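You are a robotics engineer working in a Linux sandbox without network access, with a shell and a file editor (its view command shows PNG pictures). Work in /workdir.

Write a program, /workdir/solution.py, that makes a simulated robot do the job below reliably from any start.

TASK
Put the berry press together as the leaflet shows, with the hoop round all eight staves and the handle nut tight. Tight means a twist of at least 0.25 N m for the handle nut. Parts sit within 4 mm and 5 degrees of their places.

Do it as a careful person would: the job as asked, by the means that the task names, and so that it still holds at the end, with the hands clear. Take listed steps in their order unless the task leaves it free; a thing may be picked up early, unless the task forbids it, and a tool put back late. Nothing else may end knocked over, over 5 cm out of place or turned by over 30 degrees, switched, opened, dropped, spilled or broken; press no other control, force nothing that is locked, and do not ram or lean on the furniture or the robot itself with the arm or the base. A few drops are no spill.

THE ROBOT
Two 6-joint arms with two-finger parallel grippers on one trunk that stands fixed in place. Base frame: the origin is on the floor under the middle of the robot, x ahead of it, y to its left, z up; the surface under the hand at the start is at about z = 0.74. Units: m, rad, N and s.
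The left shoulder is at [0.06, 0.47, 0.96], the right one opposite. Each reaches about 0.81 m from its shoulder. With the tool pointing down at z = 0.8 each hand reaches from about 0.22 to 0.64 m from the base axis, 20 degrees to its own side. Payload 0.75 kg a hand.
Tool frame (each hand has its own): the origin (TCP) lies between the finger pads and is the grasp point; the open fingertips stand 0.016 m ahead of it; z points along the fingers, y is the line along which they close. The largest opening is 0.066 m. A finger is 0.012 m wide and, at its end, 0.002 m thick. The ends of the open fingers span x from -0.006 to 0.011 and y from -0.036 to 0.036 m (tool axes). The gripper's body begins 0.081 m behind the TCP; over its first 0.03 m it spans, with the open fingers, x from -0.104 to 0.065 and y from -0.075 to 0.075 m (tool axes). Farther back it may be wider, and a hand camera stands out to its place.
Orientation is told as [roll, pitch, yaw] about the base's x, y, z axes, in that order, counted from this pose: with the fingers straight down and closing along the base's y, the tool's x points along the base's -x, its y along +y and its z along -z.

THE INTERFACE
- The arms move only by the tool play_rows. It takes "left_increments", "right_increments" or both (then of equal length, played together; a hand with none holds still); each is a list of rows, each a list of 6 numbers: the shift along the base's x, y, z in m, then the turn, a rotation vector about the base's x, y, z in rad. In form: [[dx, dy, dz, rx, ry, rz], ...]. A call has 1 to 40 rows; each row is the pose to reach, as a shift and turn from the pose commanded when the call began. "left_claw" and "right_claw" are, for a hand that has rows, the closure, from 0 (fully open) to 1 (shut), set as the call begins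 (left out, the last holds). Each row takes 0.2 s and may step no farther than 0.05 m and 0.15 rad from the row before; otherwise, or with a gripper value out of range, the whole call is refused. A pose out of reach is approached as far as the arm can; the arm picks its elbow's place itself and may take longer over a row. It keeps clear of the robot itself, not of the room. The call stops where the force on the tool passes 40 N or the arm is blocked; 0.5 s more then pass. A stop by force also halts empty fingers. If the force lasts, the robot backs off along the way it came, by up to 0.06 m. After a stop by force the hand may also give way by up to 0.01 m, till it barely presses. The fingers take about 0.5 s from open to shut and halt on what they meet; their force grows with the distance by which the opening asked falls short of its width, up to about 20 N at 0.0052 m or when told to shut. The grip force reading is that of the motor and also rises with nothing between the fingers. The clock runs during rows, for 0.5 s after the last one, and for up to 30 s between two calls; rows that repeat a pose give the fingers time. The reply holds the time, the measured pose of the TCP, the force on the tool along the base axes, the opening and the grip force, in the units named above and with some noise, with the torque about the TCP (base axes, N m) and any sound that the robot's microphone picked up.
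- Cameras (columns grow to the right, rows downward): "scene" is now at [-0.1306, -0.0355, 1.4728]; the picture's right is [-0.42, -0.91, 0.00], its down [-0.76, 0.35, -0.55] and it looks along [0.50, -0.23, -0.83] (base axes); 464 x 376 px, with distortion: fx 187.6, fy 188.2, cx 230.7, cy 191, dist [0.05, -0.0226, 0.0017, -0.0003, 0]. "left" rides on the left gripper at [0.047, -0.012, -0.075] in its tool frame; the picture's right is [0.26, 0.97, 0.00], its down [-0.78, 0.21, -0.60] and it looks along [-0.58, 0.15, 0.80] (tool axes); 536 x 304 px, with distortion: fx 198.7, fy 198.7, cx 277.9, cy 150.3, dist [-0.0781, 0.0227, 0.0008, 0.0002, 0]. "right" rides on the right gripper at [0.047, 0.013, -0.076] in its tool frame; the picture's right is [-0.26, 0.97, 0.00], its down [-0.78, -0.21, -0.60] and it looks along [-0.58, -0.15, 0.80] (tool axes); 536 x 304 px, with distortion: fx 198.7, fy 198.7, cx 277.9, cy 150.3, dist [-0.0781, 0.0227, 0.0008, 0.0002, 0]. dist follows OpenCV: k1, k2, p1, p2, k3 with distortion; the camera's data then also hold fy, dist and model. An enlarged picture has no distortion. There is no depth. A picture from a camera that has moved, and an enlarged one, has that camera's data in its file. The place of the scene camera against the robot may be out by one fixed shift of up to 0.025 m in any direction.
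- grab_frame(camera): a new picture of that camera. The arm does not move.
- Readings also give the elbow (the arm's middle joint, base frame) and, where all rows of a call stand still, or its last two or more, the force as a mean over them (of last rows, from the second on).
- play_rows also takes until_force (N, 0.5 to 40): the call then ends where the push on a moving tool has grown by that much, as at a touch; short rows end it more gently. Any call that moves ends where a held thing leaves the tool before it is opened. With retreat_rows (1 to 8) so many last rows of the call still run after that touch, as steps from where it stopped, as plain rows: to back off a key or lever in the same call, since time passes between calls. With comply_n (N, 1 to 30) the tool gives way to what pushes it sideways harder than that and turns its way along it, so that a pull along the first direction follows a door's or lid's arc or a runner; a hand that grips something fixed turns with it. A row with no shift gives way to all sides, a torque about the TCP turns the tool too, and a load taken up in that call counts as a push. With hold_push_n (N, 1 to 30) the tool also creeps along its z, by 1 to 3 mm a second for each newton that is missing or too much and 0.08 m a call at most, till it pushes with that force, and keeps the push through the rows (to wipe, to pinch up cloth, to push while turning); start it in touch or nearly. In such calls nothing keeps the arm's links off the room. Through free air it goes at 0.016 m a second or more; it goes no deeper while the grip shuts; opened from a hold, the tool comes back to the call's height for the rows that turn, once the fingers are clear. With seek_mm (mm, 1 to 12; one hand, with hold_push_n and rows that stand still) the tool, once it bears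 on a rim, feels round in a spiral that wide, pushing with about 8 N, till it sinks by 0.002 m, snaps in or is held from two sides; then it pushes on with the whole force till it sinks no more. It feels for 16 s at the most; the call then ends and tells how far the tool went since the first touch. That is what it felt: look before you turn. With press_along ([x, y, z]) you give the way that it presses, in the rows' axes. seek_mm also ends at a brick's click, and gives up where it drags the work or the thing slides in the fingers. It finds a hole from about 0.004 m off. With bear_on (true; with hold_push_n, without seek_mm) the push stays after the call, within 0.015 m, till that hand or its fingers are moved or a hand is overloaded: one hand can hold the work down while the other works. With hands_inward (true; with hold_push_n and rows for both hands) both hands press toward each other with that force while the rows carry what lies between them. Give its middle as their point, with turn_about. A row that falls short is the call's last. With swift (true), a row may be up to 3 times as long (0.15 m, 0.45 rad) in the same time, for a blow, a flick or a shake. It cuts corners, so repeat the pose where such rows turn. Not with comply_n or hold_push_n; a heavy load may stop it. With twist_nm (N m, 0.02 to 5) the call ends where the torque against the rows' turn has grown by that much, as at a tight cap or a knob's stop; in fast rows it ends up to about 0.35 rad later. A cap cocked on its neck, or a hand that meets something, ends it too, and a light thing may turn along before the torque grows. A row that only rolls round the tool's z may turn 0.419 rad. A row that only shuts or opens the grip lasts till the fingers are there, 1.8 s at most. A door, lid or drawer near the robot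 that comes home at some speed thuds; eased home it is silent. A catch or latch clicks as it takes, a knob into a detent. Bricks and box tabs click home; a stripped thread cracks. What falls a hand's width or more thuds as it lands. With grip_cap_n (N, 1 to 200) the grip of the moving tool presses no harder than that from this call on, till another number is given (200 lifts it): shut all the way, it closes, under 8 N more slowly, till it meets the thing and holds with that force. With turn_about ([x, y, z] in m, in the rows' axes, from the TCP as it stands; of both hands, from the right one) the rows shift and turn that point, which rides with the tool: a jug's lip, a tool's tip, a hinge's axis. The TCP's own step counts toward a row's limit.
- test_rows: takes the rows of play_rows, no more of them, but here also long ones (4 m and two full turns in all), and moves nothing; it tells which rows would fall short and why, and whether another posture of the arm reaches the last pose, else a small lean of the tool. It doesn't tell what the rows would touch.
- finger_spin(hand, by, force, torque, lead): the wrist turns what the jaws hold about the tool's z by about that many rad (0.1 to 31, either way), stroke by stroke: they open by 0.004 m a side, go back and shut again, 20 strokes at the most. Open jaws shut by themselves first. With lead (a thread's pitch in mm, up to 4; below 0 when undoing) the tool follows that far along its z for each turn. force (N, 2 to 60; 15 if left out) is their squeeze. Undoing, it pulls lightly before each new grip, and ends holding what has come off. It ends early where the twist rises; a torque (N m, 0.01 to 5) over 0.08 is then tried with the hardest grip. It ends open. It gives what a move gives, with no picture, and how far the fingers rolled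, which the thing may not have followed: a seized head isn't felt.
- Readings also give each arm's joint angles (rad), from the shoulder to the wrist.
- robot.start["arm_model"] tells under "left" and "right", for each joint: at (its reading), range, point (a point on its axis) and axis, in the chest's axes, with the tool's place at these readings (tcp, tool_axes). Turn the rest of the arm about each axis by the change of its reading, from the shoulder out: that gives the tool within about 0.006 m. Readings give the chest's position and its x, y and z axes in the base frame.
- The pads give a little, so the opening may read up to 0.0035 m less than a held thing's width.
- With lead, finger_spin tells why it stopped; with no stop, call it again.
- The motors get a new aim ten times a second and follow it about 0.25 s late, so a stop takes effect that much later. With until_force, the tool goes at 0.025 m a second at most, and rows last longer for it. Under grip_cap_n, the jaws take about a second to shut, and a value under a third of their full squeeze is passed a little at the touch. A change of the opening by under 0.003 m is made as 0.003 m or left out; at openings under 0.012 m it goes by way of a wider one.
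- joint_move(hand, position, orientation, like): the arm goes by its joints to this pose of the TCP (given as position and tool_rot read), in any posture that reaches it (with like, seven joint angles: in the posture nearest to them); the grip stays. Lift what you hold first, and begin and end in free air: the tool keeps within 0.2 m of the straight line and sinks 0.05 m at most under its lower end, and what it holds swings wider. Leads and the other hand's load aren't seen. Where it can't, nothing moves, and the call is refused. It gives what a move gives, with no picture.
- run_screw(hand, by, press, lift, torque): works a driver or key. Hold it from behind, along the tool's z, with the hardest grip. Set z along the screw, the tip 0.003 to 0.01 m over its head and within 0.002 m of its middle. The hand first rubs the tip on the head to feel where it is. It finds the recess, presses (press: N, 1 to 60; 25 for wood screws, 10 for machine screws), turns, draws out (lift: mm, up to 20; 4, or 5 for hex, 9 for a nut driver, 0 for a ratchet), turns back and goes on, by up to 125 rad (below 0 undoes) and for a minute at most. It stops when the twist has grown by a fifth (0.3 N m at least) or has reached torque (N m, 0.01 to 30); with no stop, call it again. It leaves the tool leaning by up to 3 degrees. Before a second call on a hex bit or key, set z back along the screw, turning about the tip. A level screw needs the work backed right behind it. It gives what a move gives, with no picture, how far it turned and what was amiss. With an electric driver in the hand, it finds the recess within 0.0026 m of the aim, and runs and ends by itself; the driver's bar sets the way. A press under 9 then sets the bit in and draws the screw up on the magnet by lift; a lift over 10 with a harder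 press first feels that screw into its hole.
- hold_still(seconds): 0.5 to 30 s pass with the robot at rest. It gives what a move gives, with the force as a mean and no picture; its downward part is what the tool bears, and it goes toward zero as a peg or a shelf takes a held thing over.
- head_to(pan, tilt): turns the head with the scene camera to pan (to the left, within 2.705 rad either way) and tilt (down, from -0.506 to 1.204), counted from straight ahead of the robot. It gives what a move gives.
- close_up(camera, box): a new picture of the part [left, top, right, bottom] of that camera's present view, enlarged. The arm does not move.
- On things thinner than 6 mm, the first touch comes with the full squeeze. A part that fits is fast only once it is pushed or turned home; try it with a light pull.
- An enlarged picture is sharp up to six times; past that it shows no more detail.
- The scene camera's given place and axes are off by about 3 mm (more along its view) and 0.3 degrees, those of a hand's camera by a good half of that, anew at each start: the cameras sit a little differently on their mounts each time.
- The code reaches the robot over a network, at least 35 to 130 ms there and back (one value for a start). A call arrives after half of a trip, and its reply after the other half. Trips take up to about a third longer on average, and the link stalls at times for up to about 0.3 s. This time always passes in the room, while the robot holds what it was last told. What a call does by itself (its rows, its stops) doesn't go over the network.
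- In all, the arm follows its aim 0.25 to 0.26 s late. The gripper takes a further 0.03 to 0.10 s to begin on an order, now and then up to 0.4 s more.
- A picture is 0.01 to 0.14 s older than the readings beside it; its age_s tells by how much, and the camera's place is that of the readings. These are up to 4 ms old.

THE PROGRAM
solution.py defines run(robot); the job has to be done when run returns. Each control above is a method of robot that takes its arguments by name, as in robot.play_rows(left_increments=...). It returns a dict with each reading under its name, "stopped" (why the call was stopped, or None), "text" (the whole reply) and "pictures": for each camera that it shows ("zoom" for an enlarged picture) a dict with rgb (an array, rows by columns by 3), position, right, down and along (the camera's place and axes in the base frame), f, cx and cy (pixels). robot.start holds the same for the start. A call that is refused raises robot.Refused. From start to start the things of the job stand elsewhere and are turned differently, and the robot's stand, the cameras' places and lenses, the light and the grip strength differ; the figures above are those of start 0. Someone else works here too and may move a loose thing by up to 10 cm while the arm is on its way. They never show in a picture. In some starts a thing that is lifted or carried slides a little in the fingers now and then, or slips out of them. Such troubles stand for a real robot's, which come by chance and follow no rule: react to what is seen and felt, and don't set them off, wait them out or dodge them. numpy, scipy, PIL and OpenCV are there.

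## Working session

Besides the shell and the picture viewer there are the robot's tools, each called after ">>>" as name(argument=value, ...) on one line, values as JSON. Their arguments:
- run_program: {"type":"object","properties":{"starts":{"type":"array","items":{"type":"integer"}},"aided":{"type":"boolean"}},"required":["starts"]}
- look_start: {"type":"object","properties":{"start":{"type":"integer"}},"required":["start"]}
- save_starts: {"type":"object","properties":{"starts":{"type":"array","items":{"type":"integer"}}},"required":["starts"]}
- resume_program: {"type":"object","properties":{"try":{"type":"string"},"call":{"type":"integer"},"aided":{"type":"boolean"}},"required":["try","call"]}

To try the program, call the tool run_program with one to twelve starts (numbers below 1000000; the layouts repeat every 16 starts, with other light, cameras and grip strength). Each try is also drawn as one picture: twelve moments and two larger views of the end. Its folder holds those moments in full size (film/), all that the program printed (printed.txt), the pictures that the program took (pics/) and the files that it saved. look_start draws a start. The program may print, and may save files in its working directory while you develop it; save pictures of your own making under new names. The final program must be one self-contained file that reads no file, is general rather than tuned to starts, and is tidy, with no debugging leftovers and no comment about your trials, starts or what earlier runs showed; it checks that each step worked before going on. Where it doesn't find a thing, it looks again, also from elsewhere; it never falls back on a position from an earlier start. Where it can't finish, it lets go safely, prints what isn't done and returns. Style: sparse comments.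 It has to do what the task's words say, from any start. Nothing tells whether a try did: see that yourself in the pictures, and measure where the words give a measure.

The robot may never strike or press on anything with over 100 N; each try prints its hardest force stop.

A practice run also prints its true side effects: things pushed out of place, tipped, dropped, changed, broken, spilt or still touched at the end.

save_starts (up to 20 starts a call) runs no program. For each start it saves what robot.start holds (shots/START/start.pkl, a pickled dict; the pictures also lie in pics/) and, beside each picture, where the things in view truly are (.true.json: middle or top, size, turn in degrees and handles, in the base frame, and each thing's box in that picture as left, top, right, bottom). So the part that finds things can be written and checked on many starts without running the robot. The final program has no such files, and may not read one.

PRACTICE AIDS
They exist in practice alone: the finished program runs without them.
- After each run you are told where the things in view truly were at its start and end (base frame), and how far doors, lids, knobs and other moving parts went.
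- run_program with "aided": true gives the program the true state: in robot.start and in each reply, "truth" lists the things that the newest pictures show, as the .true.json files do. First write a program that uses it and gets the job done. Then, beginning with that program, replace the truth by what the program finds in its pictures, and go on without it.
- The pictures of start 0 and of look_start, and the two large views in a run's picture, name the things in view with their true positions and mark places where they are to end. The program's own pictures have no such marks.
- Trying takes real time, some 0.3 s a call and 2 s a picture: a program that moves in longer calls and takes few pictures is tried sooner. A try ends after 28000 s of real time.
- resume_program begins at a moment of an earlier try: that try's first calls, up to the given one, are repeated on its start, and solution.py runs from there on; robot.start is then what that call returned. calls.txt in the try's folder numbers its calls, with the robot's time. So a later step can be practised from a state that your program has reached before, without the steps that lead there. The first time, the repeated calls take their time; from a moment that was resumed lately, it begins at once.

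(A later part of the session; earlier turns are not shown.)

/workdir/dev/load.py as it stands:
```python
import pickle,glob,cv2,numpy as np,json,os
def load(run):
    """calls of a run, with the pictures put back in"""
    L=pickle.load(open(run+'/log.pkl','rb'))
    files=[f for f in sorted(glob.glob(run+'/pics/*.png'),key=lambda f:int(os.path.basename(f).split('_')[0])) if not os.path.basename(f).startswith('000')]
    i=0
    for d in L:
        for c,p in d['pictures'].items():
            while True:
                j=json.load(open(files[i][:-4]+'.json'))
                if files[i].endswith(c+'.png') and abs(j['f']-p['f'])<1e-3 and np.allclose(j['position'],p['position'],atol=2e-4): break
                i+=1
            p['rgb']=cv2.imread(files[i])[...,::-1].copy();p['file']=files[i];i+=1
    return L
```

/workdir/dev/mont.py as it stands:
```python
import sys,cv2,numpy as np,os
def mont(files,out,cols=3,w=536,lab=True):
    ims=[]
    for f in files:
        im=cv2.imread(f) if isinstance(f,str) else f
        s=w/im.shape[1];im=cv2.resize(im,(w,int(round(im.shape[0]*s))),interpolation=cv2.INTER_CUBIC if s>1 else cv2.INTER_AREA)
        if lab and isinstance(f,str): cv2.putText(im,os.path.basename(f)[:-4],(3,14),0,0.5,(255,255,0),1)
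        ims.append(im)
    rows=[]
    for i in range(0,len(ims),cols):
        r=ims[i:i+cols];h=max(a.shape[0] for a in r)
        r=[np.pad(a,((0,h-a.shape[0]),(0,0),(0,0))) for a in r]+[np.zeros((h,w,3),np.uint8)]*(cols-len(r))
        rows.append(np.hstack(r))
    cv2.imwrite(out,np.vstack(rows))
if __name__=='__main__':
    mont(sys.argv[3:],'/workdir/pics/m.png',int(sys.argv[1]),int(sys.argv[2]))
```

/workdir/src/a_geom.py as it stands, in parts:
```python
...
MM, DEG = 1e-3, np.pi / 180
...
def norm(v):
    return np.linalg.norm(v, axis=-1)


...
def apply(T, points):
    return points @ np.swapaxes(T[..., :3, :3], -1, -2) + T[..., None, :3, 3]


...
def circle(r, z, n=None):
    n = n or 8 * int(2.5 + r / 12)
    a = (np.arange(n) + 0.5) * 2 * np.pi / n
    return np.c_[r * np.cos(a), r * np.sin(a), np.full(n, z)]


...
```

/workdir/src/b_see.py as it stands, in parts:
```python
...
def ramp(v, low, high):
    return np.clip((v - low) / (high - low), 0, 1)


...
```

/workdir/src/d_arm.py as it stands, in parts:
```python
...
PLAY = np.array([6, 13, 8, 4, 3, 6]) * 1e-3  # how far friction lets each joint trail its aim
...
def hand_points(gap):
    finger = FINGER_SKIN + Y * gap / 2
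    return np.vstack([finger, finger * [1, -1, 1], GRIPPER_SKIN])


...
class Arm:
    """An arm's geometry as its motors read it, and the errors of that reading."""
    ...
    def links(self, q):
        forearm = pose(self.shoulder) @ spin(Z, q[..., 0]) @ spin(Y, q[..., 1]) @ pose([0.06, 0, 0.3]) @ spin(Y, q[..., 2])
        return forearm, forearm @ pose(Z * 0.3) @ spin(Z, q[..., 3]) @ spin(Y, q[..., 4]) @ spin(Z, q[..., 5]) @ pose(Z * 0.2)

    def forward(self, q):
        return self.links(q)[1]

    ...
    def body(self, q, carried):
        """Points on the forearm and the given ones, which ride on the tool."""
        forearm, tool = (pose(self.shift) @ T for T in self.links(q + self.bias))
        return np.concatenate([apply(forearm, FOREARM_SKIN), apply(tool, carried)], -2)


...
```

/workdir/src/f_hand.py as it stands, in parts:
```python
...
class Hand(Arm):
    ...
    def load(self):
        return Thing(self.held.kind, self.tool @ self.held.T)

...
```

```bash
cd /workdir/dev; export OMP_NUM_THREADS=1 OPENBLAS_NUM_THREADS=1; cat > an7.py <<'E'
from lib import *
import re
rows=[]
for s in (7,14):
    for name,q,t in pickle.load(open(f'/workdir/runs/011_start{s}/deck.pkl','rb')):
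        a=Arm(name)
        m=re.search(r"\(row (\d+): ([^;]*);",t)
        if not m: rows.append((name,q,None,'ok'));continue
        k=int(m.group(1))-12
        rows.append((name,q,k,m.group(2)))
import collections
print(collections.Counter((r[3],r[2] is not None and r[2]>0) for r in rows))
out=[]
for name,q,k,why in rows:
    if k is not None and k>0 and 'body' in why:
        a=Arm(name);F,T=a.links(q[k]);sg=1 if name=='left' else -1
        el=F[:3,3];wr=T[:3,3]-.2*T[:3,2]
        print(name[0],k,'elbow',el.round(3),'wrist',wr.round(3),'tcp',T[:3,3].round(3),'x',T[:3,0].round(2))
pickle.dump(rows,open('deckrows.pkl','wb'))
E
python3 an7.py
```

```text
Counter({('ok', False): 287, ("the arm would meet the robot's body", True): 80, ('joint 6 at its end (1 is at the shoulder)', False): 63, ('joint 4 at its end (1 is at the shoulder)', False): 3, ('the arm is stretched', False): 3, ("the arm can't take that pose from this posture", False): 2, ("the arm would meet the robot's body", False): 1, ('joint 5 at its end (1 is at the shoulder)', False): 1})
l 24 elbow [0.14 0.23 1.13] wrist [0.19 0.09 0.87] tcp [0.3  0.21 0.74] x [-0.62  0.77  0.18]
l 23 elbow [0.16 0.57 1.23] wrist [0.23 0.65 0.95] tcp [0.22 0.66 0.75] x [ 0.85 -0.52 -0.08]
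l 8 elbow [0.07 0.27 1.19] wrist [0.09 0.1  0.94] tcp [0.27 0.17 0.9 ] x [-0.1   0.67  0.74]
l 22 elbow [0.16 0.27 1.17] wrist [0.18 0.21 0.87] tcp [0.31 0.32 0.76] x [-0.04  0.75  0.66]
l 16 elbow [0.12 0.35 1.24] wrist [0.15 0.29 0.95] tcp [0.3  0.25 0.82] x [ 0.09  0.97 -0.21]
l 14 elbow [0.09 0.33 1.23] wrist [0.12 0.16 0.99] tcp [0.25 0.14 0.84] x [-0.03  0.98 -0.17]
l 13 elbow [0.1  0.28 1.2 ] wrist [0.14 0.12 0.95] tcp [0.22 0.27 0.85] x [-0.37  0.66  0.65]
l 14 elbow [0.07 0.27 1.2 ] wrist [0.07 0.09 0.95] tcp [0.23 0.09 0.84] x [-0.52  0.41 -0.75]
l 22 elbow [0.14 0.22 1.12] wrist [ 0.22 -0.02  0.96] tcp [0.23 0.01 0.76] x [-0.96  0.26 -0.05]
l 14 elbow [0.11 0.36 1.24] wrist [0.21 0.18 1.02] tcp [0.21 0.1  0.84] x [-0.    0.92 -0.38]
l 23 elbow [0.13 0.25 1.16] wrist [0.18 0.13 0.89] tcp [0.3  0.19 0.75] x [-0.71 -0.1  -0.69]
l 17 elbow [0.1  0.27 1.18] wrist [0.12 0.19 0.89] tcp [0.3  0.2  0.81] x [-0.42  0.11 -0.9 ]
l 18 elbow [0.11 0.37 1.24] wrist [0.16 0.27 0.96] tcp [0.27 0.28 0.8 ] x [-0.81  0.05 -0.59]
l 16 elbow [0.1  0.28 1.19] wrist [0.14 0.09 0.96] tcp [0.25 0.18 0.82] x [-0.8   0.51 -0.31]
l 11 elbow [0.04 0.24 1.16] wrist [0.03 0.03 0.95] tcp [0.21 0.07 0.87] x [-0.3   0.94 -0.18]
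l 18 elbow [0.15 0.3  1.2 ] wrist [0.21 0.18 0.94] tcp [0.22 0.33 0.8 ] x [-1.   -0.02 -0.09]
l 18 elbow [0.12 0.25 1.16] wrist [0.16 0.12 0.89] tcp [0.32 0.2  0.8 ] x [-0.47 -0.06 -0.88]
l 19 elbow [0.13 0.37 1.24] wrist [0.23 0.23 0.99] tcp [0.24 0.23 0.79] x [-0.58 -0.82 -0.01]
l 23 elbow [0.17 0.39 1.23] wrist [0.25 0.34 0.95] tcp [0.25 0.34 0.75] x [-0.21 -0.98 -0.01]
r 17 elbow [ 0.09 -0.62  1.22] wrist [ 0.1  -0.69  0.93] tcp [ 0.24 -0.61  0.81] x [0.62 0.08 0.78]
r 19 elbow [ 0.14 -0.19  1.05] wrist [0.19 0.03 0.84] tcp [0.37 0.1  0.79] x [ 0.44 -0.68  0.59]
r 13 elbow [ 0.09 -0.21  1.12] wrist [0.13 0.04 0.96] tcp [ 0.26 -0.06  0.85] x [ 0.05 -0.73  0.68]
r 24 elbow [ 0.2  -0.4   1.22] wrist [ 0.27 -0.37  0.93] tcp [ 0.21 -0.38  0.74] x [ 0.96 -0.07 -0.28]
r 20 elbow [ 0.15 -0.61  1.21] wrist [ 0.21 -0.69  0.93] tcp [ 0.27 -0.57  0.78] x [-0.01  0.78  0.63]
r 20 elbow [ 0.14 -0.34  1.22] wrist [ 0.23 -0.2   0.97] tcp [ 0.26 -0.27  0.78] x [-0.54 -0.81  0.22]
r 18 elbow [ 0.15 -0.25  1.15] wrist [ 0.19 -0.17  0.86] tcp [ 0.34 -0.28  0.8 ] x [-0.5  -0.25 -0.83]
r 21 elbow [ 0.12 -0.22  1.12] wrist [ 0.16 -0.02  0.9 ] tcp [ 0.3  -0.09  0.77] x [-0.51  0.44 -0.74]
r 11 elbow [ 0.13 -0.23  1.13] wrist [ 0.19 -0.01  0.94] tcp [ 0.32 -0.14  0.87] x [0.53 0.04 0.84]
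r 21 elbow [ 0.16 -0.23  1.13] wrist [ 0.24 -0.03  0.92] tcp [ 0.26 -0.16  0.77] x [-0.38  0.7  -0.61]
r 18 elbow [ 0.12 -0.21  1.12] wrist [ 0.15 -0.03  0.89] tcp [0.33 0.02 0.8 ] x [-0.48  0.22 -0.85]
r 13 elbow [ 0.12 -0.19  1.07] wrist [0.17 0.02 0.87] tcp [0.3  0.17 0.85] x [ 0.44 -0.48 -0.76]
r 17 elbow [ 0.11 -0.23  1.14] wrist [0.16 0.   0.96] tcp [0.28 0.06 0.81] x [-0.78  0.01 -0.62]
r 20 elbow [ 0.22 -0.28  1.13] wrist [ 0.2  -0.31  0.83] tcp [ 0.39 -0.34  0.78] x [ 0.23 -0.23  0.94]
r 18 elbow [ 0.13 -0.22  1.13] wrist [0.2  0.02 0.96] tcp [ 0.26 -0.09  0.8 ] x [-0.12 -0.85  0.51]
r 18 elbow [ 0.11 -0.48  1.26] wrist [ 0.25 -0.52  1.  ] tcp [ 0.23 -0.52  0.8 ] x [ 0.13 -0.99 -0.01]
r 13 elbow [ 0.12 -0.23  1.14] wrist [ 0.15 -0.1   0.88] tcp [ 0.33 -0.18  0.85] x [-0.4  -0.87 -0.27]
r 21 elbow [ 0.11 -0.23  1.14] wrist [ 0.15 -0.06  0.9 ] tcp [ 0.3  -0.04  0.77] x [-0.43 -0.66 -0.61]
r 17 elbow [ 0.12 -0.29  1.2 ] wrist [ 0.2  -0.07  1.01] tcp [ 0.21 -0.06  0.81] x [-0.96 -0.27 -0.06]
r 13 elbow [ 0.08 -0.19  1.09] wrist [0.09 0.09 0.98] tcp [0.22 0.17 0.85] x [-0.18 -0.75 -0.64]
r 17 elbow [ 0.1  -0.58  1.24] wrist [ 0.13 -0.68  0.96] tcp [ 0.25 -0.62  0.81] x [0.22 0.83 0.5 ]
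r 20 elbow [ 0.14 -0.26  1.16] wrist [ 0.23 -0.04  0.97] tcp [0.25 0.   0.78] x [-0.61 -0.75 -0.25]
r 17 elbow [ 0.12 -0.23  1.15] wrist [0.17 0.01 0.98] tcp [ 0.26 -0.06  0.81] x [-0.5   0.69 -0.52]
r 18 elbow [ 0.12 -0.2   1.1 ] wrist [0.18 0.06 0.97] tcp [ 0.24 -0.02  0.8 ] x [-0.85  0.26 -0.45]
r 12 elbow [ 0.13 -0.61  1.22] wrist [ 0.18 -0.73  0.95] tcp [ 0.21 -0.56  0.86] x [-0.88  0.33  0.33]
r 14 elbow [ 0.1  -0.25  1.16] wrist [ 0.12 -0.18  0.87] tcp [ 0.3  -0.26  0.84] x [-0.33 -0.52 -0.79]
l 17 elbow [0.16 0.23 1.13] wrist [0.22 0.08 0.88] tcp [0.26 0.26 0.81] x [0.22 0.29 0.93]
l 16 elbow [0.11 0.25 1.16] wrist [0.16 0.02 0.97] tcp [ 0.27 -0.05  0.82] x [ 0.44  0.9  -0.08]
l 14 elbow [0.06 0.47 1.27] wrist [0.2  0.33 1.04] tcp [0.2  0.33 0.84] x [-0.08  1.   -0.03]
l 18 elbow [0.14 0.28 1.18] wrist [0.23 0.06 1.  ] tcp [0.23 0.05 0.8 ] x [-0.66 -0.75  0.04]
l 12 elbow [0.08 0.23 1.14] wrist [0.09 0.02 0.92] tcp [ 0.26 -0.05  0.86] x [-0.36 -0.06 -0.93]
l 15 elbow [0.14 0.19 1.05] wrist [ 0.19 -0.03  0.85] tcp [0.36 0.08 0.83] x [-0.53  0.85  0.03]
l 12 elbow [0.07 0.25 1.17] wrist [0.08 0.03 0.97] tcp [ 0.21 -0.07  0.86] x [ 0.46  0.86 -0.22]
l 21 elbow [0.19 0.24 1.12] wrist [0.21 0.2  0.82] tcp [0.39 0.14 0.77] x [0.4  0.57 0.72]
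l 13 elbow [0.1  0.22 1.13] wrist [ 0.14 -0.01  0.95] tcp [ 0.31 -0.04  0.85] x [0.42 0.72 0.55]
l 21 elbow [0.14 0.28 1.19] wrist [0.23 0.1  0.97] tcp [0.26 0.12 0.77] x [-0.32  0.95  0.04]
l 24 elbow [0.17 0.29 1.18] wrist [0.27 0.13 0.94] tcp [0.28 0.11 0.74] x [0.95 0.31 0.04]
l 20 elbow [0.15 0.36 1.23] wrist [0.22 0.27 0.95] tcp [0.27 0.36 0.78] x [0.24 0.83 0.5 ]
r 15 elbow [ 0.11 -0.24  1.16] wrist [0.16 0.03 1.03] tcp [0.2  0.03 0.83] x [-0.94 -0.27 -0.21]
r 15 elbow [ 0.08 -0.56  1.25] wrist [ 0.11 -0.7   0.99] tcp [ 0.21 -0.63  0.83] x [-0.58 -0.52 -0.63]
r 19 elbow [ 0.12 -0.32  1.22] wrist [ 0.19 -0.15  0.99] tcp [ 0.22 -0.17  0.79] x [-0.99 -0.08 -0.15]
r 18 elbow [ 0.11 -0.3   1.21] wrist [ 0.18 -0.1   1.  ] tcp [ 0.2  -0.08  0.8 ] x [-0.98 -0.11 -0.15]
r 17 elbow [ 0.11 -0.45  1.26] wrist [ 0.23 -0.39  1.  ] tcp [ 0.25 -0.46  0.81] x [-0.21  0.9  -0.37]
r 18 elbow [ 0.12 -0.3   1.21] wrist [ 0.2  -0.11  0.99] tcp [ 0.23 -0.14  0.8 ] x [-0.71  0.66 -0.24]
r 14 elbow [ 0.13 -0.29  1.2 ] wrist [ 0.23 -0.06  1.04] tcp [ 0.21 -0.08  0.84] x [ 0.44 -0.9   0.05]
r 16 elbow [ 0.13 -0.24  1.15] wrist [0.22 0.01 1.01] tcp [ 0.21 -0.03  0.82] x [ 0.83 -0.55  0.09]
r 19 elbow [ 0.14 -0.27  1.18] wrist [ 0.23 -0.05  0.99] tcp [ 0.24 -0.05  0.79] x [-0.19  0.98 -0.01]
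r 14 elbow [ 0.07 -0.47  1.27] wrist [ 0.2  -0.62  1.04] tcp [ 0.21 -0.61  0.84] x [0.09 0.99 0.05]
r 18 elbow [ 0.13 -0.22  1.12] wrist [ 0.17 -0.07  0.86] tcp [ 0.33 -0.19  0.8 ] x [ 0.37 -0.03  0.93]
r 7 elbow [ 0.07 -0.32  1.22] wrist [ 0.08 -0.25  0.93] tcp [ 0.22 -0.38  0.91] x [-0.39 -0.53  0.76]
r 10 elbow [ 0.05 -0.48  1.26] wrist [ 0.18 -0.32  1.05] tcp [ 0.21 -0.42  0.88] x [ 0.41 -0.74  0.53]
r 21 elbow [ 0.23 -0.3   1.15] wrist [ 0.22 -0.3   0.85] tcp [ 0.24 -0.12  0.77] x [-0.93  0.23  0.29]
r 11 elbow [ 0.07 -0.29  1.21] wrist [ 0.07 -0.14  0.95] tcp [ 0.26 -0.17  0.87] x [-0.28 -0.92 -0.29]
r 23 elbow [ 0.18 -0.37  1.23] wrist [ 0.26 -0.31  0.94] tcp [ 0.24 -0.27  0.75] x [-0.02 -0.98 -0.21]
r 11 elbow [ 0.1  -0.52  1.26] wrist [ 0.2  -0.65  1.01] tcp [ 0.21 -0.5   0.87] x [-0.6  -0.52 -0.61]
r 13 elbow [ 0.09 -0.3   1.21] wrist [ 0.13 -0.06  1.03] tcp [ 0.21 -0.05  0.85] x [-0.6  -0.75 -0.29]
r 9 elbow [ 0.07 -0.22  1.13] wrist [ 0.09 -0.01  0.91] tcp [0.27 0.07 0.89] x [ 0.42 -0.78  0.47]
r 19 elbow [ 0.14 -0.2   1.07] wrist [0.22 0.07 0.95] tcp [0.32 0.14 0.79] x [ 0.85 -0.41  0.33]
r 17 elbow [ 0.09 -0.4   1.26] wrist [ 0.14 -0.3   0.98] tcp [ 0.24 -0.27  0.81] x [-0.79 -0.34 -0.51]
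r 17 elbow [ 0.14 -0.3   1.2 ] wrist [ 0.24 -0.1   1.01] tcp [ 0.23 -0.12  0.81] x [-0.03 -0.99  0.1 ]
r 16 elbow [ 0.12 -0.38  1.25] wrist [ 0.23 -0.22  1.02] tcp [ 0.23 -0.22  0.82] x [0.39 0.92 0.01]
```

```bash
cd /workdir/dev; export OMP_NUM_THREADS=1 OPENBLAS_NUM_THREADS=1; cat > an8.py <<'E'
from lib import *
rows=pickle.load(open('deckrows.pkl','rb'))
HP=hand_points(.066)
bad=[];good=[]
for name,q,k,why in rows:
    a=Arm(name)
    if why=='ok': good+=[a.body(q[i],HP) for i in range(len(q)-1,0,-3)]
    elif k>0 and 'body' in why: bad.append(a.body(q[k],HP));good.append(a.body(q[k-1],HP))
good=np.array(good);bad=np.array(bad)
def d(P,x0,z0):
    dx,dz=P[...,0]-x0,P[...,2]-z0
    return (np.hypot(dx.clip(0),dz.clip(0))+np.minimum(np.maximum(dx,dz),0)).min(-1)
res=[]
for x0 in np.arange(.14,.26,.005):
    for z0 in np.arange(.76,.87,.005):
        b=d(bad,x0,z0);res.append((b.std(),x0,z0,b.mean(),b.min(),b.max()))
res.sort()
for r in res[:8]: print(np.array(r)*1e3)
_,x0,z0,*_=res[0]
b=d(bad,x0,z0)*1e3;g=d(good,x0,z0)*1e3
print(np.sort(b).round(0));print(np.sort(g)[:100].round(0))
E
python3 an8.py
```

```text
[ 12.05 190.   840.   -17.43 -68.54  28.75]
[ 12.05 195.   845.   -22.43 -73.54  23.75]
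[ 12.05 200.   850.   -27.43 -78.54  18.75]
[ 12.05 205.   855.   -32.43 -83.54  13.75]
[ 12.05 210.   860.   -37.43 -88.54   8.75]
[ 12.05 215.   865.   -42.43 -93.54   3.75]
[ 12.06 185.   835.   -12.42 -63.54  33.75]
[ 12.08 190.   850.   -23.37 -73.65  18.75]
[-69. -42. -40. -39. -35. -35. -34. -33. -32. -31. -27. -27. -26. -26. -26. -25. -23. -23. -23. -22. -21. -21. -21. -20. -20. -20. -20. -20. -20. -20. -20. -19. -19. -18. -18. -17. -16. -16. -16.
 -16. -16. -16. -16. -16. -15. -15. -15. -14. -14. -14. -13. -13. -13. -12. -12. -12. -12. -12. -12. -11. -11. -11. -11. -11. -11. -11. -11. -10. -10. -10. -10.  -9.  -9.  -8.  -7.  -6.  -3.   2.
  17.  29.]
[-127. -114. -114. -107. -104. -103. -102.  -98.  -97.  -96.  -94.  -93.  -93.  -88.  -87.  -87.  -82.  -81.  -80.  -76.  -76.  -75.  -74.  -70.  -70.  -70.  -66.  -65.  -64.  -64.  -61.  -61.  -61.
  -60.  -60.  -60.  -59.  -58.  -58.  -57.  -55.  -55.  -55.  -55.  -53.  -53.  -52.  -52.  -52.  -52.  -52.  -51.  -50.  -49.  -49.  -49.  -48.  -48.  -47.  -47.  -47.  -46.  -46.  -46.  -46.  -45.
  -44.  -44.  -43.  -43.  -42.  -42.  -42.  -42.  -41.  -40.  -40.  -40.  -39.  -39.  -39.  -39.  -38.  -37.  -37.  -37.  -37.  -37.  -36.  -36.  -36.  -35.  -34.  -34.  -34.  -34.  -34.  -33.  -33.
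  -33.]
```

```bash
cd /workdir/dev; export OMP_NUM_THREADS=1 OPENBLAS_NUM_THREADS=1; cat > an8.py <<'E'
from lib import *
rows=pickle.load(open('deckrows.pkl','rb'))
HP=hand_points(.066)
bad=[];good=[]
for name,q,k,why in rows:
    a=Arm(name)
    if why=='ok': good+=[a.body(q[i],HP) for i in range(len(q)-1,0,-3)]
    elif k>0 and 'body' in why: bad.append(a.body(q[k],HP));good.append(a.body(q[k-1],HP))
good=np.array(good);bad=np.array(bad)
G=good.reshape(-1,3);G=G[(G[:,0]<.26)&(G[:,2]<.9)]
im=np.full((900,1800,3),255,np.uint8)
for p in G[::2]:
    cv2.circle(im,(int(900-p[1]*900),int(400-p[0]*1200)),1,(0,0,0) if p[2]<.81 else (200,200,200),-1) if p[2]<.81 else None
for p in G[::2]:
    if abs(p[1])<.68: cv2.circle(im,(int(100+p[0]*2500),int(880-(p[2]-.72)*2500)),1,(0,0,0),-1)
for x in np.arange(.1,.3,.05): cv2.line(im,(int(100+x*2500),430),(int(100+x*2500),900),(0,0,255));cv2.line(im,(0,int(400-x*1200)),(1800,int(400-x*1200)),(0,0,255))
for z in np.arange(.75,.9,.05): cv2.line(im,(0,int(880-(z-.72)*2500)),(900,int(880-(z-.72)*2500)),(0,0,255))
cv2.imwrite('/workdir/pics/m.png',im)
E
python3 an8.py
```

```text
(no output)
```

View /workdir/pics/m.png

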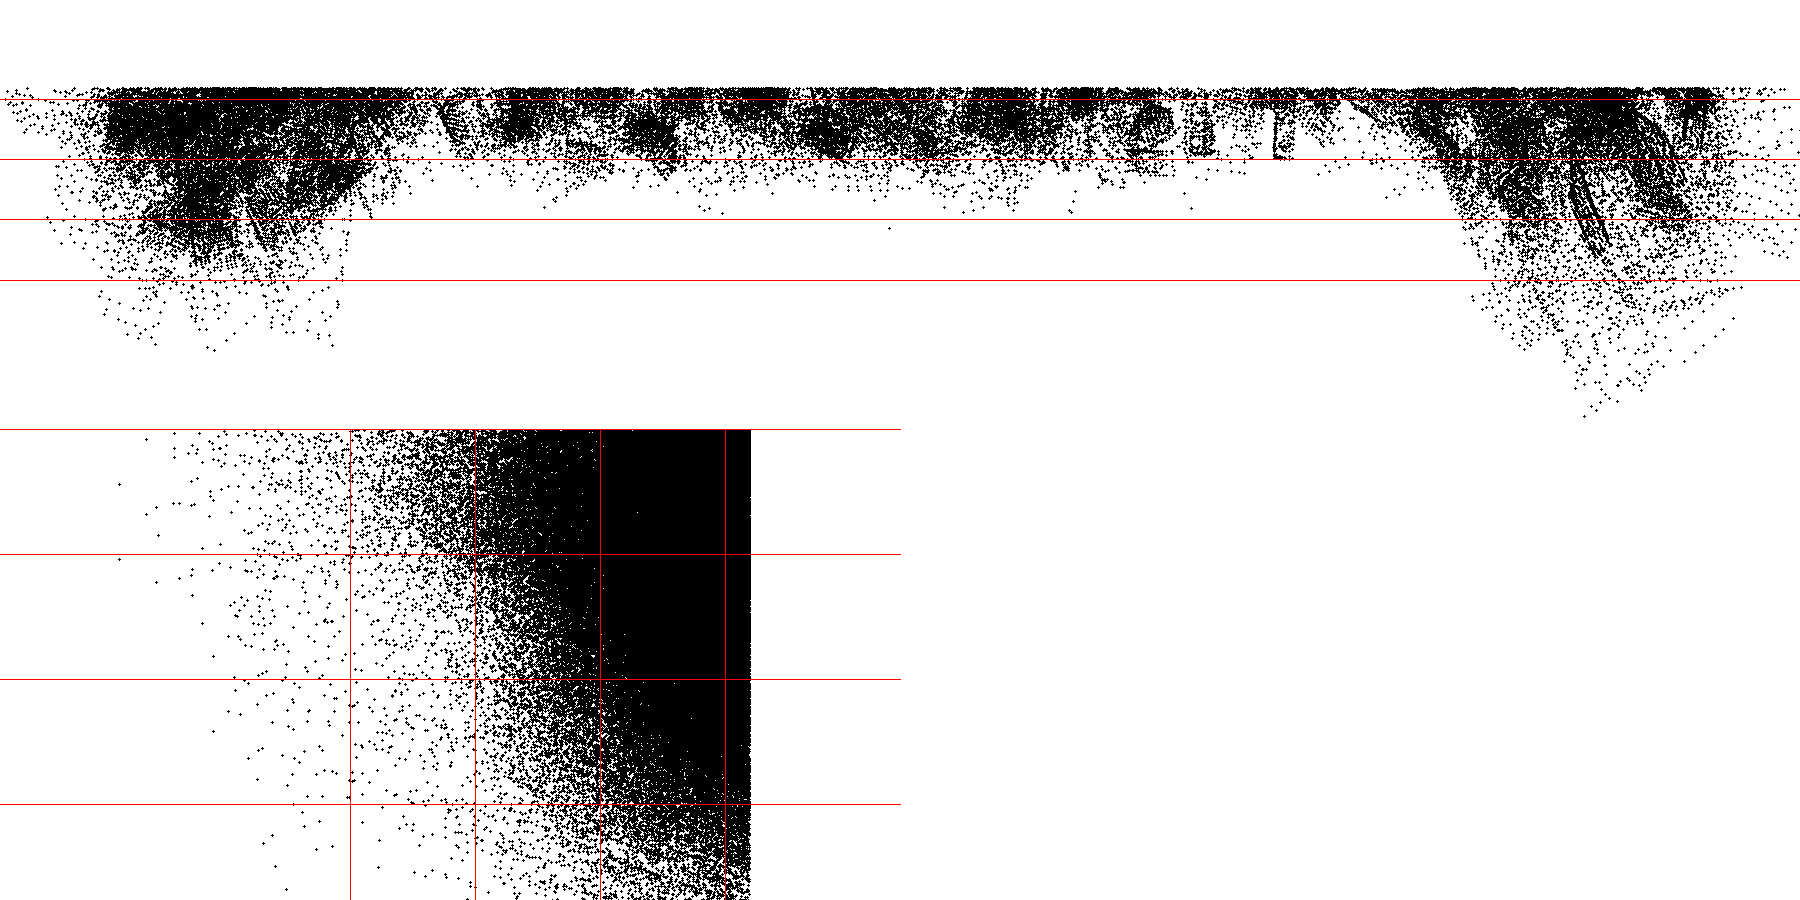

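```bash
cd /workdir/dev; export OMP_NUM_THREADS=1 OPENBLAS_NUM_THREADS=1; cat > an8.py <<'E'
from lib import *
from scipy.optimize import minimize
rows=pickle.load(open('deckrows.pkl','rb'))
bad=[];good=[]
for name,q,k,why in rows:
    a=Arm(name)
    if why=='ok': good+=[a.forward(q[i]) for i in range(len(q)-1,0,-3)]
    elif k>0 and 'body' in why: bad.append(a.forward(q[k]));good.append(a.forward(q[k-1]))
good=np.array(good);bad=np.array(bad)
S=np.array([[0,0,-200],[0,0,-150],[0,45,-95],[0,-45,-95],[45,0,-90],[-85,0,-120],[0,25,-40],[0,-25,-40],[0,0,0]])*MM
idx=[0,1,2,2,3,4,5,5,6]
def d(T,p):
    P=apply(T,S)/MM;v=np.stack([P[...,0]-p[0],np.abs(P[...,1])-p[1],P[...,2]-p[2]],-1)
    return norm(v.clip(0))+v.max(-1).clip(None,0)-p[3:][idx]
def f(p): return 4*np.logaddexp(0,d(bad,p).min(1)/3).sum()+np.logaddexp(0,-d(good,p).min(1)/3).sum()
best=min((minimize(f,np.r_[180,560,z,[r]*7],method='Powell') for z in (810,840) for r in (25,45)),key=lambda r:r.fun);p=best.x;print(best.fun,p)
print(np.sort(d(bad,p).min(1)).round(0));print(np.sort(d(good,p).min(1))[:60].round(0));print(np.bincount(d(bad,p).argmin(1)))
E
python3 an8.py
```

```text
208.5299998456196 [174.   591.1  833.61  31.32  47.31  39.44  22.14  31.66  45.53  46.41]
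[-22. -19. -18. -17. -17. -17. -15. -15. -15. -13. -13. -13. -12. -12. -11. -11. -10. -10. -10. -10.  -9.  -9.  -9.  -9.  -9.  -9.  -9.  -9.  -8.  -8.  -8.  -8.  -7.  -7.  -7.  -6.  -6.  -6.  -6.
  -6.  -6.  -6.  -6.  -6.  -6.  -6.  -5.  -5.  -5.  -5.  -5.  -5.  -5.  -5.  -4.  -4.  -4.  -4.  -4.  -4.  -4.  -3.  -3.  -3.  -3.  -3.  -3.  -2.  -2.  -1.  -1.  -1.  -1.   0.   1.   3.   3.   3.
   6.  11.]
[-17. -16. -13. -13. -11. -10.  -9.  -9.  -9.  -8.  -8.  -8.  -7.  -7.  -6.  -6.  -6.  -5.  -5.  -5.  -5.  -5.  -4.  -4.  -4.  -4.  -4.  -3.  -3.  -3.  -3.  -3.  -3.  -3.  -3.  -3.  -2.  -2.  -2.
  -2.  -2.  -2.  -2.  -2.  -2.  -1.  -1.  -1.  -1.  -1.  -0.  -0.  -0.  -0.  -0.  -0.  -0.  -0.   0.   1.]
[ 5 12  7  8  6  7 12 13 10]
```

```bash
cd /workdir/dev; export OMP_NUM_THREADS=1 OPENBLAS_NUM_THREADS=1; cat > an9.py <<'E'
from lib import *
np.set_printoptions(precision=1,suppress=True,linewidth=200)
M=pickle.load(open('/workdir/runs/011_start7/moves.pkl','rb'))
pq=None
for tag,qs,q,F in M[:45]:
    if pq is not None:
        print('%-5s'%tag,'dcmd',(qs[-1]-pc)*1e3,'dq',(q-pq)*1e3,'lag',(qs[-1]-q)*1e3)
    pq,pc=q,qs[-1]
E
python3 an9.py
```

```text
hold  dcmd [0. 0. 0. 0. 0. 0.] dq [-0.6  2.3  0.3  0.5 -0.9 -1.5] lag [ -4.9  -5.5 -11.1   2.9  -3.9  -3.6]
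small dcmd [ -3.1   2.5 -13.6  -3.9  -2.6  -0.3] dq [-0.4  3.5 -9.7 -7.2  0.7  0.1] lag [ -7.6  -6.6 -15.    6.1  -7.2  -4. ]
small dcmd [ -5.8  25.  -11.1   2.5  -1.8   3. ] dq [ -5.9  20.2  -3.1   0.5 -10.2   2.1] lag [ -7.5  -1.8 -23.    8.1   1.1  -3.1]
small dcmd [  8.6 -17.    5.6   1.5  -5.5  -2.9] dq [-0.3  0.3 -0.9  3.7 -6.1  0.4] lag [  1.4 -19.1 -16.5   5.9   1.7  -6.4]
small dcmd [  4.2  10.6 -10.3  -9.4  -3.8  -1.3] dq [-1.5 -0.7 -8.6 -7.   1.8 -7.1] lag [  7.1  -7.9 -18.2   3.5  -3.9  -0.5]
small dcmd [  4.8  -2.5   6.8   3.6  -3.3 -10.8] dq [ 3.  -0.1  0.1  5.9 -5.6 -8.4] lag [  8.8 -10.3 -11.6   1.2  -1.6  -2.9]
small dcmd [  4.3 -20.7  -5.2   0.    1.4  14.7] dq [ 4.8 -5.2 -0.6 -0.2  0.7  6.2] lag [  8.4 -25.8 -16.2   1.4  -0.9   5.5]
small dcmd [  2.5 -13.5   5.4  -3.4   2.7   1.7] dq [  0.6 -16.1   0.2  -1.1   0.7   0. ] lag [ 10.2 -23.3 -11.   -0.9   1.    7.2]
small dcmd [  7.7  32.4  10.2  -2.2  -2.8 -17.2] dq [ 8.8 14.6 -0.5 -1.9  6.2 -7.2] lag [ 9.1 -5.5 -0.3 -1.2 -8.  -2.8]
small dcmd [  2.8 -19.4  -8.9   7.5   3.5   0.4] dq [ 5.8 -1.8  3.2  0.9 -2.6 -3.5] lag [  6.  -23.1 -12.4   5.3  -1.9   1.1]
long  dcmd [-163.6  503.9 -738.5 -304.8  737.4 -987.8] dq [-152.1  485.1 -727.  -295.8  727.6 -975.5] lag [ -5.5  -4.3 -23.9  -3.7   7.9 -11.2]
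hold  dcmd [0. 0. 0. 0. 0. 0.] dq [-0.1  0.4 -0.7 -0.   0.3 -0.1] lag [ -5.4  -4.7 -23.2  -3.7   7.6 -11.2]
small dcmd [  7.3 -10.2 -16.8  -2.4   0.1   3.4] dq [  0.7   2.5 -28.   -3.7  10.1  -7.5] lag [  1.1 -17.5 -12.   -2.4  -2.5  -0.3]
small dcmd [ 4.5  3.3 -1.4  0.2 -4.5  4.3] dq [-0.7  0.  -5.7 -1.5  0.1  1.2] lag [  6.3 -14.2  -7.7  -0.8  -7.    2.8]
small dcmd [  6.1   0.1 -11.3   1.2  -5.1  -5. ] dq [  6.2  -0.1  -1.8  -0.5 -10.8   1.4] lag [  6.2 -14.  -17.3   1.   -1.4  -3.5]
small dcmd [11.  -2.6  3.8  5.  -0.1  3.1] dq [13.5  0.3 -6.   1.1  1.9 -0.3] lag [  3.7 -16.9  -7.5   4.9  -3.3  -0.1]
small dcmd [-16.3  14.7 -18.1   8.    0.7   0.1] dq [-6.3  4.5 -8.3  8.7 -1.  -1.7] lag [ -6.2  -6.7 -17.3   4.1  -1.6   1.7]
small dcmd [4.9 9.8 2.9 1.3 4.5 1.6] dq [-0.5 15.1 -5.   3.5  7.5  1.8] lag [ -0.9 -12.   -9.4   1.9  -4.6   1.5]
small dcmd [ -2.  -20.3  12.2  -3.2  -5.9  -1.4] dq [ 0.4  1.3  1.8 -3.7 -5.1 -0.3] lag [ -3.2 -33.7   1.    2.4  -5.4   0.4]
small dcmd [12.8 51.3 -5.6  7.7 14.  -8. ] dq [ 2.1 21.8  8.6 10.9  0.8 -2.2] lag [  7.5  -4.1 -13.1  -0.7   7.8  -5.4]
small dcmd [ 10.5  19.6 -11.4 -28.3  -4.9  24.8] dq [ 12.5  20.9  -2.9 -26.8  -4.1  11.5] lag [  5.4  -5.5 -21.7  -2.2   7.    7.9]
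long  dcmd [  21.6 -156.   243.3   64.2 -113.6 2659.4] dq [  20.3 -129.7  224.1   59.9 -105.6 2658.7] lag [  6.7 -31.8  -2.6   2.1  -1.    8.6]
hold  dcmd [0. 0. 0. 0. 0. 0.] dq [ 0.4 -1.   1.3  0.2 -0.4  2.4] lag [  6.4 -30.7  -3.9   1.9  -0.6   6.3]
small dcmd [ -3.5 -33.4  14.4  -5.6   6.4   3.5] dq [  0.2 -30.6  11.7  -0.1   6.1   4.4] lag [  2.6 -33.5  -1.2  -3.6  -0.2   5.3]
small dcmd [-5.4  5.  -2.   2.3  0.4  9.5] dq [ 0.3 -1.5  5.7 -0.6 -3.2  8.9] lag [ -3.  -27.   -8.9  -0.7   3.3   5.9]
small dcmd [ -1.7  -8.4 -12.1  -3.2   4.    8. ] dq [-0.  -9.7  0.8 -4.8  1.1  7. ] lag [ -4.7 -25.6 -21.8   0.9   6.3   6.8]
small dcmd [ 9.8  6.1 -7.8 -3.   2.7 -6.2] dq [-0.3  1.7 -7.1 -0.2  2.6  0. ] lag [  5.4 -21.2 -22.6  -1.9   6.5   0.6]
small dcmd [ 10.4  -6.8 -18.4  -7.1  -3.4   5.3] dq [  8.1  -0.3 -25.3  -4.9   2.6  -0. ] lag [  7.7 -27.6 -15.7  -4.1   0.4   5.9]
small dcmd [ 0.8 27.5 -2.2 -3.3 -0.6 -6. ] dq [-0.   3.1  0.9 -2.9 -3.8 -0.5] lag [  8.5  -3.1 -18.8  -4.6   3.6   0.4]
small dcmd [ 7.8 -7.3 12.7  5.5 -3.6 -6.1] dq [10.9  1.4 -2.1 -2.   1.6  0.6] lag [  5.5 -11.8  -3.9   3.   -1.6  -6.3]
small dcmd [ 17.3 -23.1 -21.1  -1.6   7.   -2.6] dq [ 17.2  -2.1 -10.    0.6   3.9  -8.3] lag [  5.6 -32.7 -15.1   0.9   1.5  -0.6]
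small dcmd [-20.2  25.9 -35.1  10.6  -1.5   1.2] dq [-10.    3.3 -34.7   8.5   1.4  -2.6] lag [ -4.7 -10.1 -15.5   3.   -1.3   3.2]
long  dcmd [ -255.3  -448.7   614.5   -46.8  -165.  -1443.1] dq [ -252.4  -436.6   600.5   -45.1  -164.6 -1437.5] lag [ -7.6 -22.2  -1.5   1.2  -1.7  -2.3]
hold  dcmd [0. 0. 0. 0. 0. 0.] dq [-0.2 -0.4  0.7 -0.  -0.4 -0.2] lag [ -7.4 -21.9  -2.3   1.2  -1.4  -2.1]
small dcmd [ -0.6   7.  -16.3 -11.8  -2.9   5.5] dq [-4.6  0.2 -1.2 -6.9 -1.3  1.7] lag [ -3.4 -15.  -17.3  -3.8  -3.    1.8]
small dcmd [16.5 23.4 -4.6  0.8  5.3  9.7] dq [ 7.9 14.1 -4.3 -4.9  1.4  8.2] lag [  5.2  -5.7 -17.6   2.    1.    3.3]
small dcmd [  0.7 -10.7   8.9  -1.1  -0.9  -3.8] dq [ 2.1  0.   0.4 -3.6 -0.3  2.2] lag [  3.8 -16.4  -9.1   4.5   0.4  -2.7]
small dcmd [-4.8  5.3 -9.3  1.4  1.3 -2.4] dq [-0.  -0.9  1.   2.2 -3.4 -0.1] lag [ -0.9 -10.1 -19.4   3.7   5.1  -5. ]
small dcmd [ 11.1 -25.8  10.5  -0.4  -1.3  11.4] dq [  5.9 -13.3  -1.8   0.1   8.    5.7] lag [  4.2 -22.5  -7.1   3.2  -4.2   0.7]
small dcmd [ -5.  -14.6  12.8   1.1  -0.5   0.2] dq [  1.5 -16.8   8.3  -0.   -2.3   1.5] lag [ -2.4 -20.4  -2.7   4.3  -2.5  -0.6]
small dcmd [-11.7   4.1  24.7  -0.5   5.9   3.2] dq [-7.1 -2.5 26.   2.9  1.1  0.1] lag [ -6.9 -13.8  -4.    0.9   2.3   2.6]
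small dcmd [-10.8   4.4   1.6  -8.4   9.7   3. ] dq [-14.8  -1.2   4.6  -4.9   7.7   1.5] lag [-3.  -8.1 -7.1 -2.6  4.3  4.1]
small dcmd [ 14.2 -38.9 -17.8  -7.2 -12.1  16.9] dq [  5.9 -32.5  -2.6  -6.9  -5.   17.5] lag [  5.4 -14.5 -22.4  -2.8  -2.8   3.5]
long  dcmd [ -334.9   333.   -277.6   110.7   -73.9 -1523.9] dq [ -323.4   325.5  -283.5   102.8   -75.3 -1515.7] lag [ -6.1  -7.  -16.5   5.   -1.4  -4.8]
```

```bash
cd /workdir/dev; export OMP_NUM_THREADS=1 OPENBLAS_NUM_THREADS=1; cat > an9.py <<'E'
from lib import *
np.set_printoptions(precision=2,suppress=True,linewidth=200)
Ms=[pickle.load(open('/workdir/runs/011_start%d/moves.pkl'%s,'rb')) for s in (7,14)]
def res(p,j):
    P,a,b,k=p;out=[]
    for M in Ms:
        s=0;pq=None
        for tag,qs,q,F in M:
            q=q[j]*1e3;c=qs[-1][j]*1e3
            if pq is not None:
                dc,dq=c-pc,q-pq
                if tag=='small':
                    u=s+dc;out.append(dq-(u-np.clip(u,-P,P)))
                w=k*ramp(abs(dq),a,a+abs(b)) if tag!='long' else ramp(abs(dq),10,40)
                s=np.clip(s+dc-dq,-1.3*P,1.3*P)*(1-w)+w*np.sign(dq)*P
            pq,pc=q,c
    return np.array(out)
for j in range(6):
    r=least_squares(res,[PLAY[j]*1e3,2,5,.5],args=(j,));print(j,r.x,r.fun.std(), res([PLAY[j]*1e3,2,5,0],j).std(), res([PLAY[j]*1e3*.85,2,6,0.6],j).std())
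E
python3 an9.py; cat /workdir/runs/010_start7/log.txt | sed -n '/PICK sleeve/,/PICK stave/p' | cut -c1-220
```

```text
0 [ 5.45 -0.1   0.07  0.1 ] 1.8040419086517352 2.0288087009950155 1.8604272457340862
1 [10.35  1.3   4.1   0.8 ] 2.282365566657745 3.8651902001687137 2.411869590891276
2 [ 7.9  -0.34 11.67  0.62] 2.743078001268893 3.204314946236414 2.8998471516195483
3 [ 3.22  3.41  9.12 -0.71] 3.5397864026623496 3.7125769592878153 3.887872836663102
4 [ 1.94  5.44 -9.74  0.68] 3.1311415792943103 3.2635254833370544 3.2213830070035465
5 [ 4.96 -0.62  2.95  0.23] 3.969168945183613 4.223926661743099 4.193802004123184
 145.3 #74 PICK sleeve right at [295.3  58.4 775. ] rest 0 w 34 tilt 34>34 to [ 444.7 -187.5  780. ] real 198
 148.7 #75      play r 10  err [-0.2 -0.8 -1.3] [ 0.4 -1.  -0. ] dq [  6.1  -2.   17.7 -35.5 -11.6  37.2] F [0.9 1.8 4.2] gap 50.0 
 149.4 #76      play r 1  err [-4.4 -2.7 -3.3] [-0.5  0.3  0.1] dq [ 6.6 -1.2 11.9  2.1  1.5  4.5] F [ -1.9 -11.7   1.5] gap 50.0 
 150.2 #77      play r 1  err [-0.4 -0.5 -0.7] [-0.   0.1 -0.1] dq [-0.2 -0.1  1.5  2.5 -0.2  0.2] F [-3.6 -9.3  1.6] gap 50.0 
 150.2 #78   refit sleeve [291.3  57.1 775. ] score 0.98 shown 1.00 [-4.  -1.3] rise 1.7 yaw -1.8
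 150.2 #78   refit stave [328.1 -34.9 790. ] score 0.98 shown 0.35 [-1.9 -1.5] rise -0.3 yaw 0.8
 150.2 #78   refit stave [295.  126.4 790. ] score 0.88 shown 0.43 [-3.5 -1.7] rise -0.4 yaw -1.9
 151.7 #79      play r 4  err [-1.4 -0.7  1.2] [ 0.1 -0.2  0.3] dq [ 3.1 -6.7 10.  -7.  -3.9  5.1] F [-2.6 -9.7  3. ] gap 50.0 
 152.4 #80      play r 1  err [ 1.4 -0.   0.2] [ 0.2 -0.2 -0.1] dq [-2.  -0.5  1.7 -5.3 -3.7  5.4] F [ -2.9 -11.    1.2] gap 50.0 
 152.4 #81   refit sleeve [291.2  57.  775. ] score 0.94 shown 1.00 [-0.  -0.1] rise 1.6 yaw 1.7
 154.1 #82      play r 5 {'until_force': 8} err [-0.2  0.9  0.7] [ 0.5  0.1 -0.2] dq [-0.1 -1.6  0.4  0.9 -3.7  6.8] F [-3.1 -9.9  2.3] gap 50.0 
 154.8 #83      play r 1 {'until_force': 8} err [-0.1  1.4  0.8] [0.4 0.1 0. ] dq [-0.3 -0.8 -1.   1.2 -4.8  1.2] F [-1.7 -2.9  1.7] gap 50.0 
 155.6 #84      play r 1 {'until_force': 8} err [ 0.4 -0.2 -0. ] [-0.2 -0.   0.2] dq [-0.8  0.4 -1.   0.9  1.  -5.8] F [-2.8 -5.5  3.3] gap 50.0 
 157.1 #85      play r 3  err [1.  0.4 0.2] [-0.1 -0.3  0.2] dq [-0.4  1.6 -2.4 -4.5  0.7 -3.1] F [-2.3 -4.1  3.9] gap 32.9 
 158.5 #86      play r 4  err [-0.4 -1.8 -4. ] [-0.5  0.1  0.1] dq [-0.4  4.7  4.4 -0.2 -1.4 -1.6] F [ 0.   2.3 -5.7] gap 32.9 
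 158.5 #87   load sup 0.89 seen 134 [-0.1  0.6  0.2] [-0.  -0.2 -0. ] truth [-4.9 -0.6  1.7]
 162.0 #88      play r 13  err [2.2 4.7 0.9] [ 0.4  0.7 -0.1] dq [ -0.4  16.6 -27.8  17.7  13.9  -7.8] F [5.2 3.9 2.8] gap 32.9 
 162.0 #89   load sup 0.93 seen 133 [ 0.4 -0.2  0.5] [-0.   1.2 -0.3] truth [-1.2  1.1  1.3]
 163.1 #90      play r 2  err [-0.8  1.  -4.3] [-0.4  0.7  0.1] dq [ 1.4 10.  -3.9  6.8  7.4 -5.8] F [9.3 6.  1.4] gap 32.9 
 163.1 #91   press sup 1.00 seen 19 [-0.1  0.  -0. ] [ 0.  0. -0.]
 163.1 #92   load sup 0.91 seen 133 [0.  0.  0.2] [-0.1  0.2 -0.2] truth [-0.4  1.3  1.4]
 164.0 #93      play r 1  err [-1.   0.2  0.4] [ 0.2  0.  -0. ] dq [ 1.2 -3.1  2.7  1.6 -1.   2. ] F [8.5 5.6 0.6] gap 32.9 
 164.8 #94      play r 1  err [-0.5 -0.   0.9] [-0.  -0.2 -0.1] dq [ 2.3 -2.4  1.2 -5.2  0.8  5.1] F [ 0.3  0.6 -1.4] gap 32.9 
 166.4 #95    ! play_rows stopped in row 3 (right hand): the force on the tool changed by as much as was asked; the commanded pose now lies on the row's line, as far along as the tool got
 166.4 #95      play r 30 {'until_force': 5} err [ -2.7  -0.9 167.9] [-0.1  0.3 -0.3] dq [   3.7 -289.3 -239.1  539.6  446.  -607.1] F [-1.8 -1.7 -4.4] gap 32.9 STOP
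 173.9 #96      play r 30 {'until_force': 9} err [-0.4 -0.4  2.8] [-0.  -0.3  0.2] dq [ 0.7 -8.7  4.5 -4.   1.  -1.1] F [1.6 1.4 2.9] gap 32.9 
 173.9 #96   lower [-0.2 -0.4 -1.2]
 175.3 #97      play r 3  err [-1.8 -1.5 -1.8] [-0.3  0.5 -0.2] dq [ -0.1   0.6   1.6  21.8   5.3 -19.2] F [-2.3  0.   0.9] gap 41.8 
 177.2 #98      play r 7  err [ 1.3 -1.3  2.2] [-0.  -0.2  0.2] dq [ -4.7  -5.5   0.4   2.3  -0.6 -10.3] F [ 5.6  5.3 -4.2] gap 41.8 
 177.2 #98 CHECKPOINT sleeve
 177.2 #98 PICK stave right at [ 484.  -328.8  790. ] rest 0 w 6 tilt 12>12 to [ 502.7 -186.9  780. ] real 253
```

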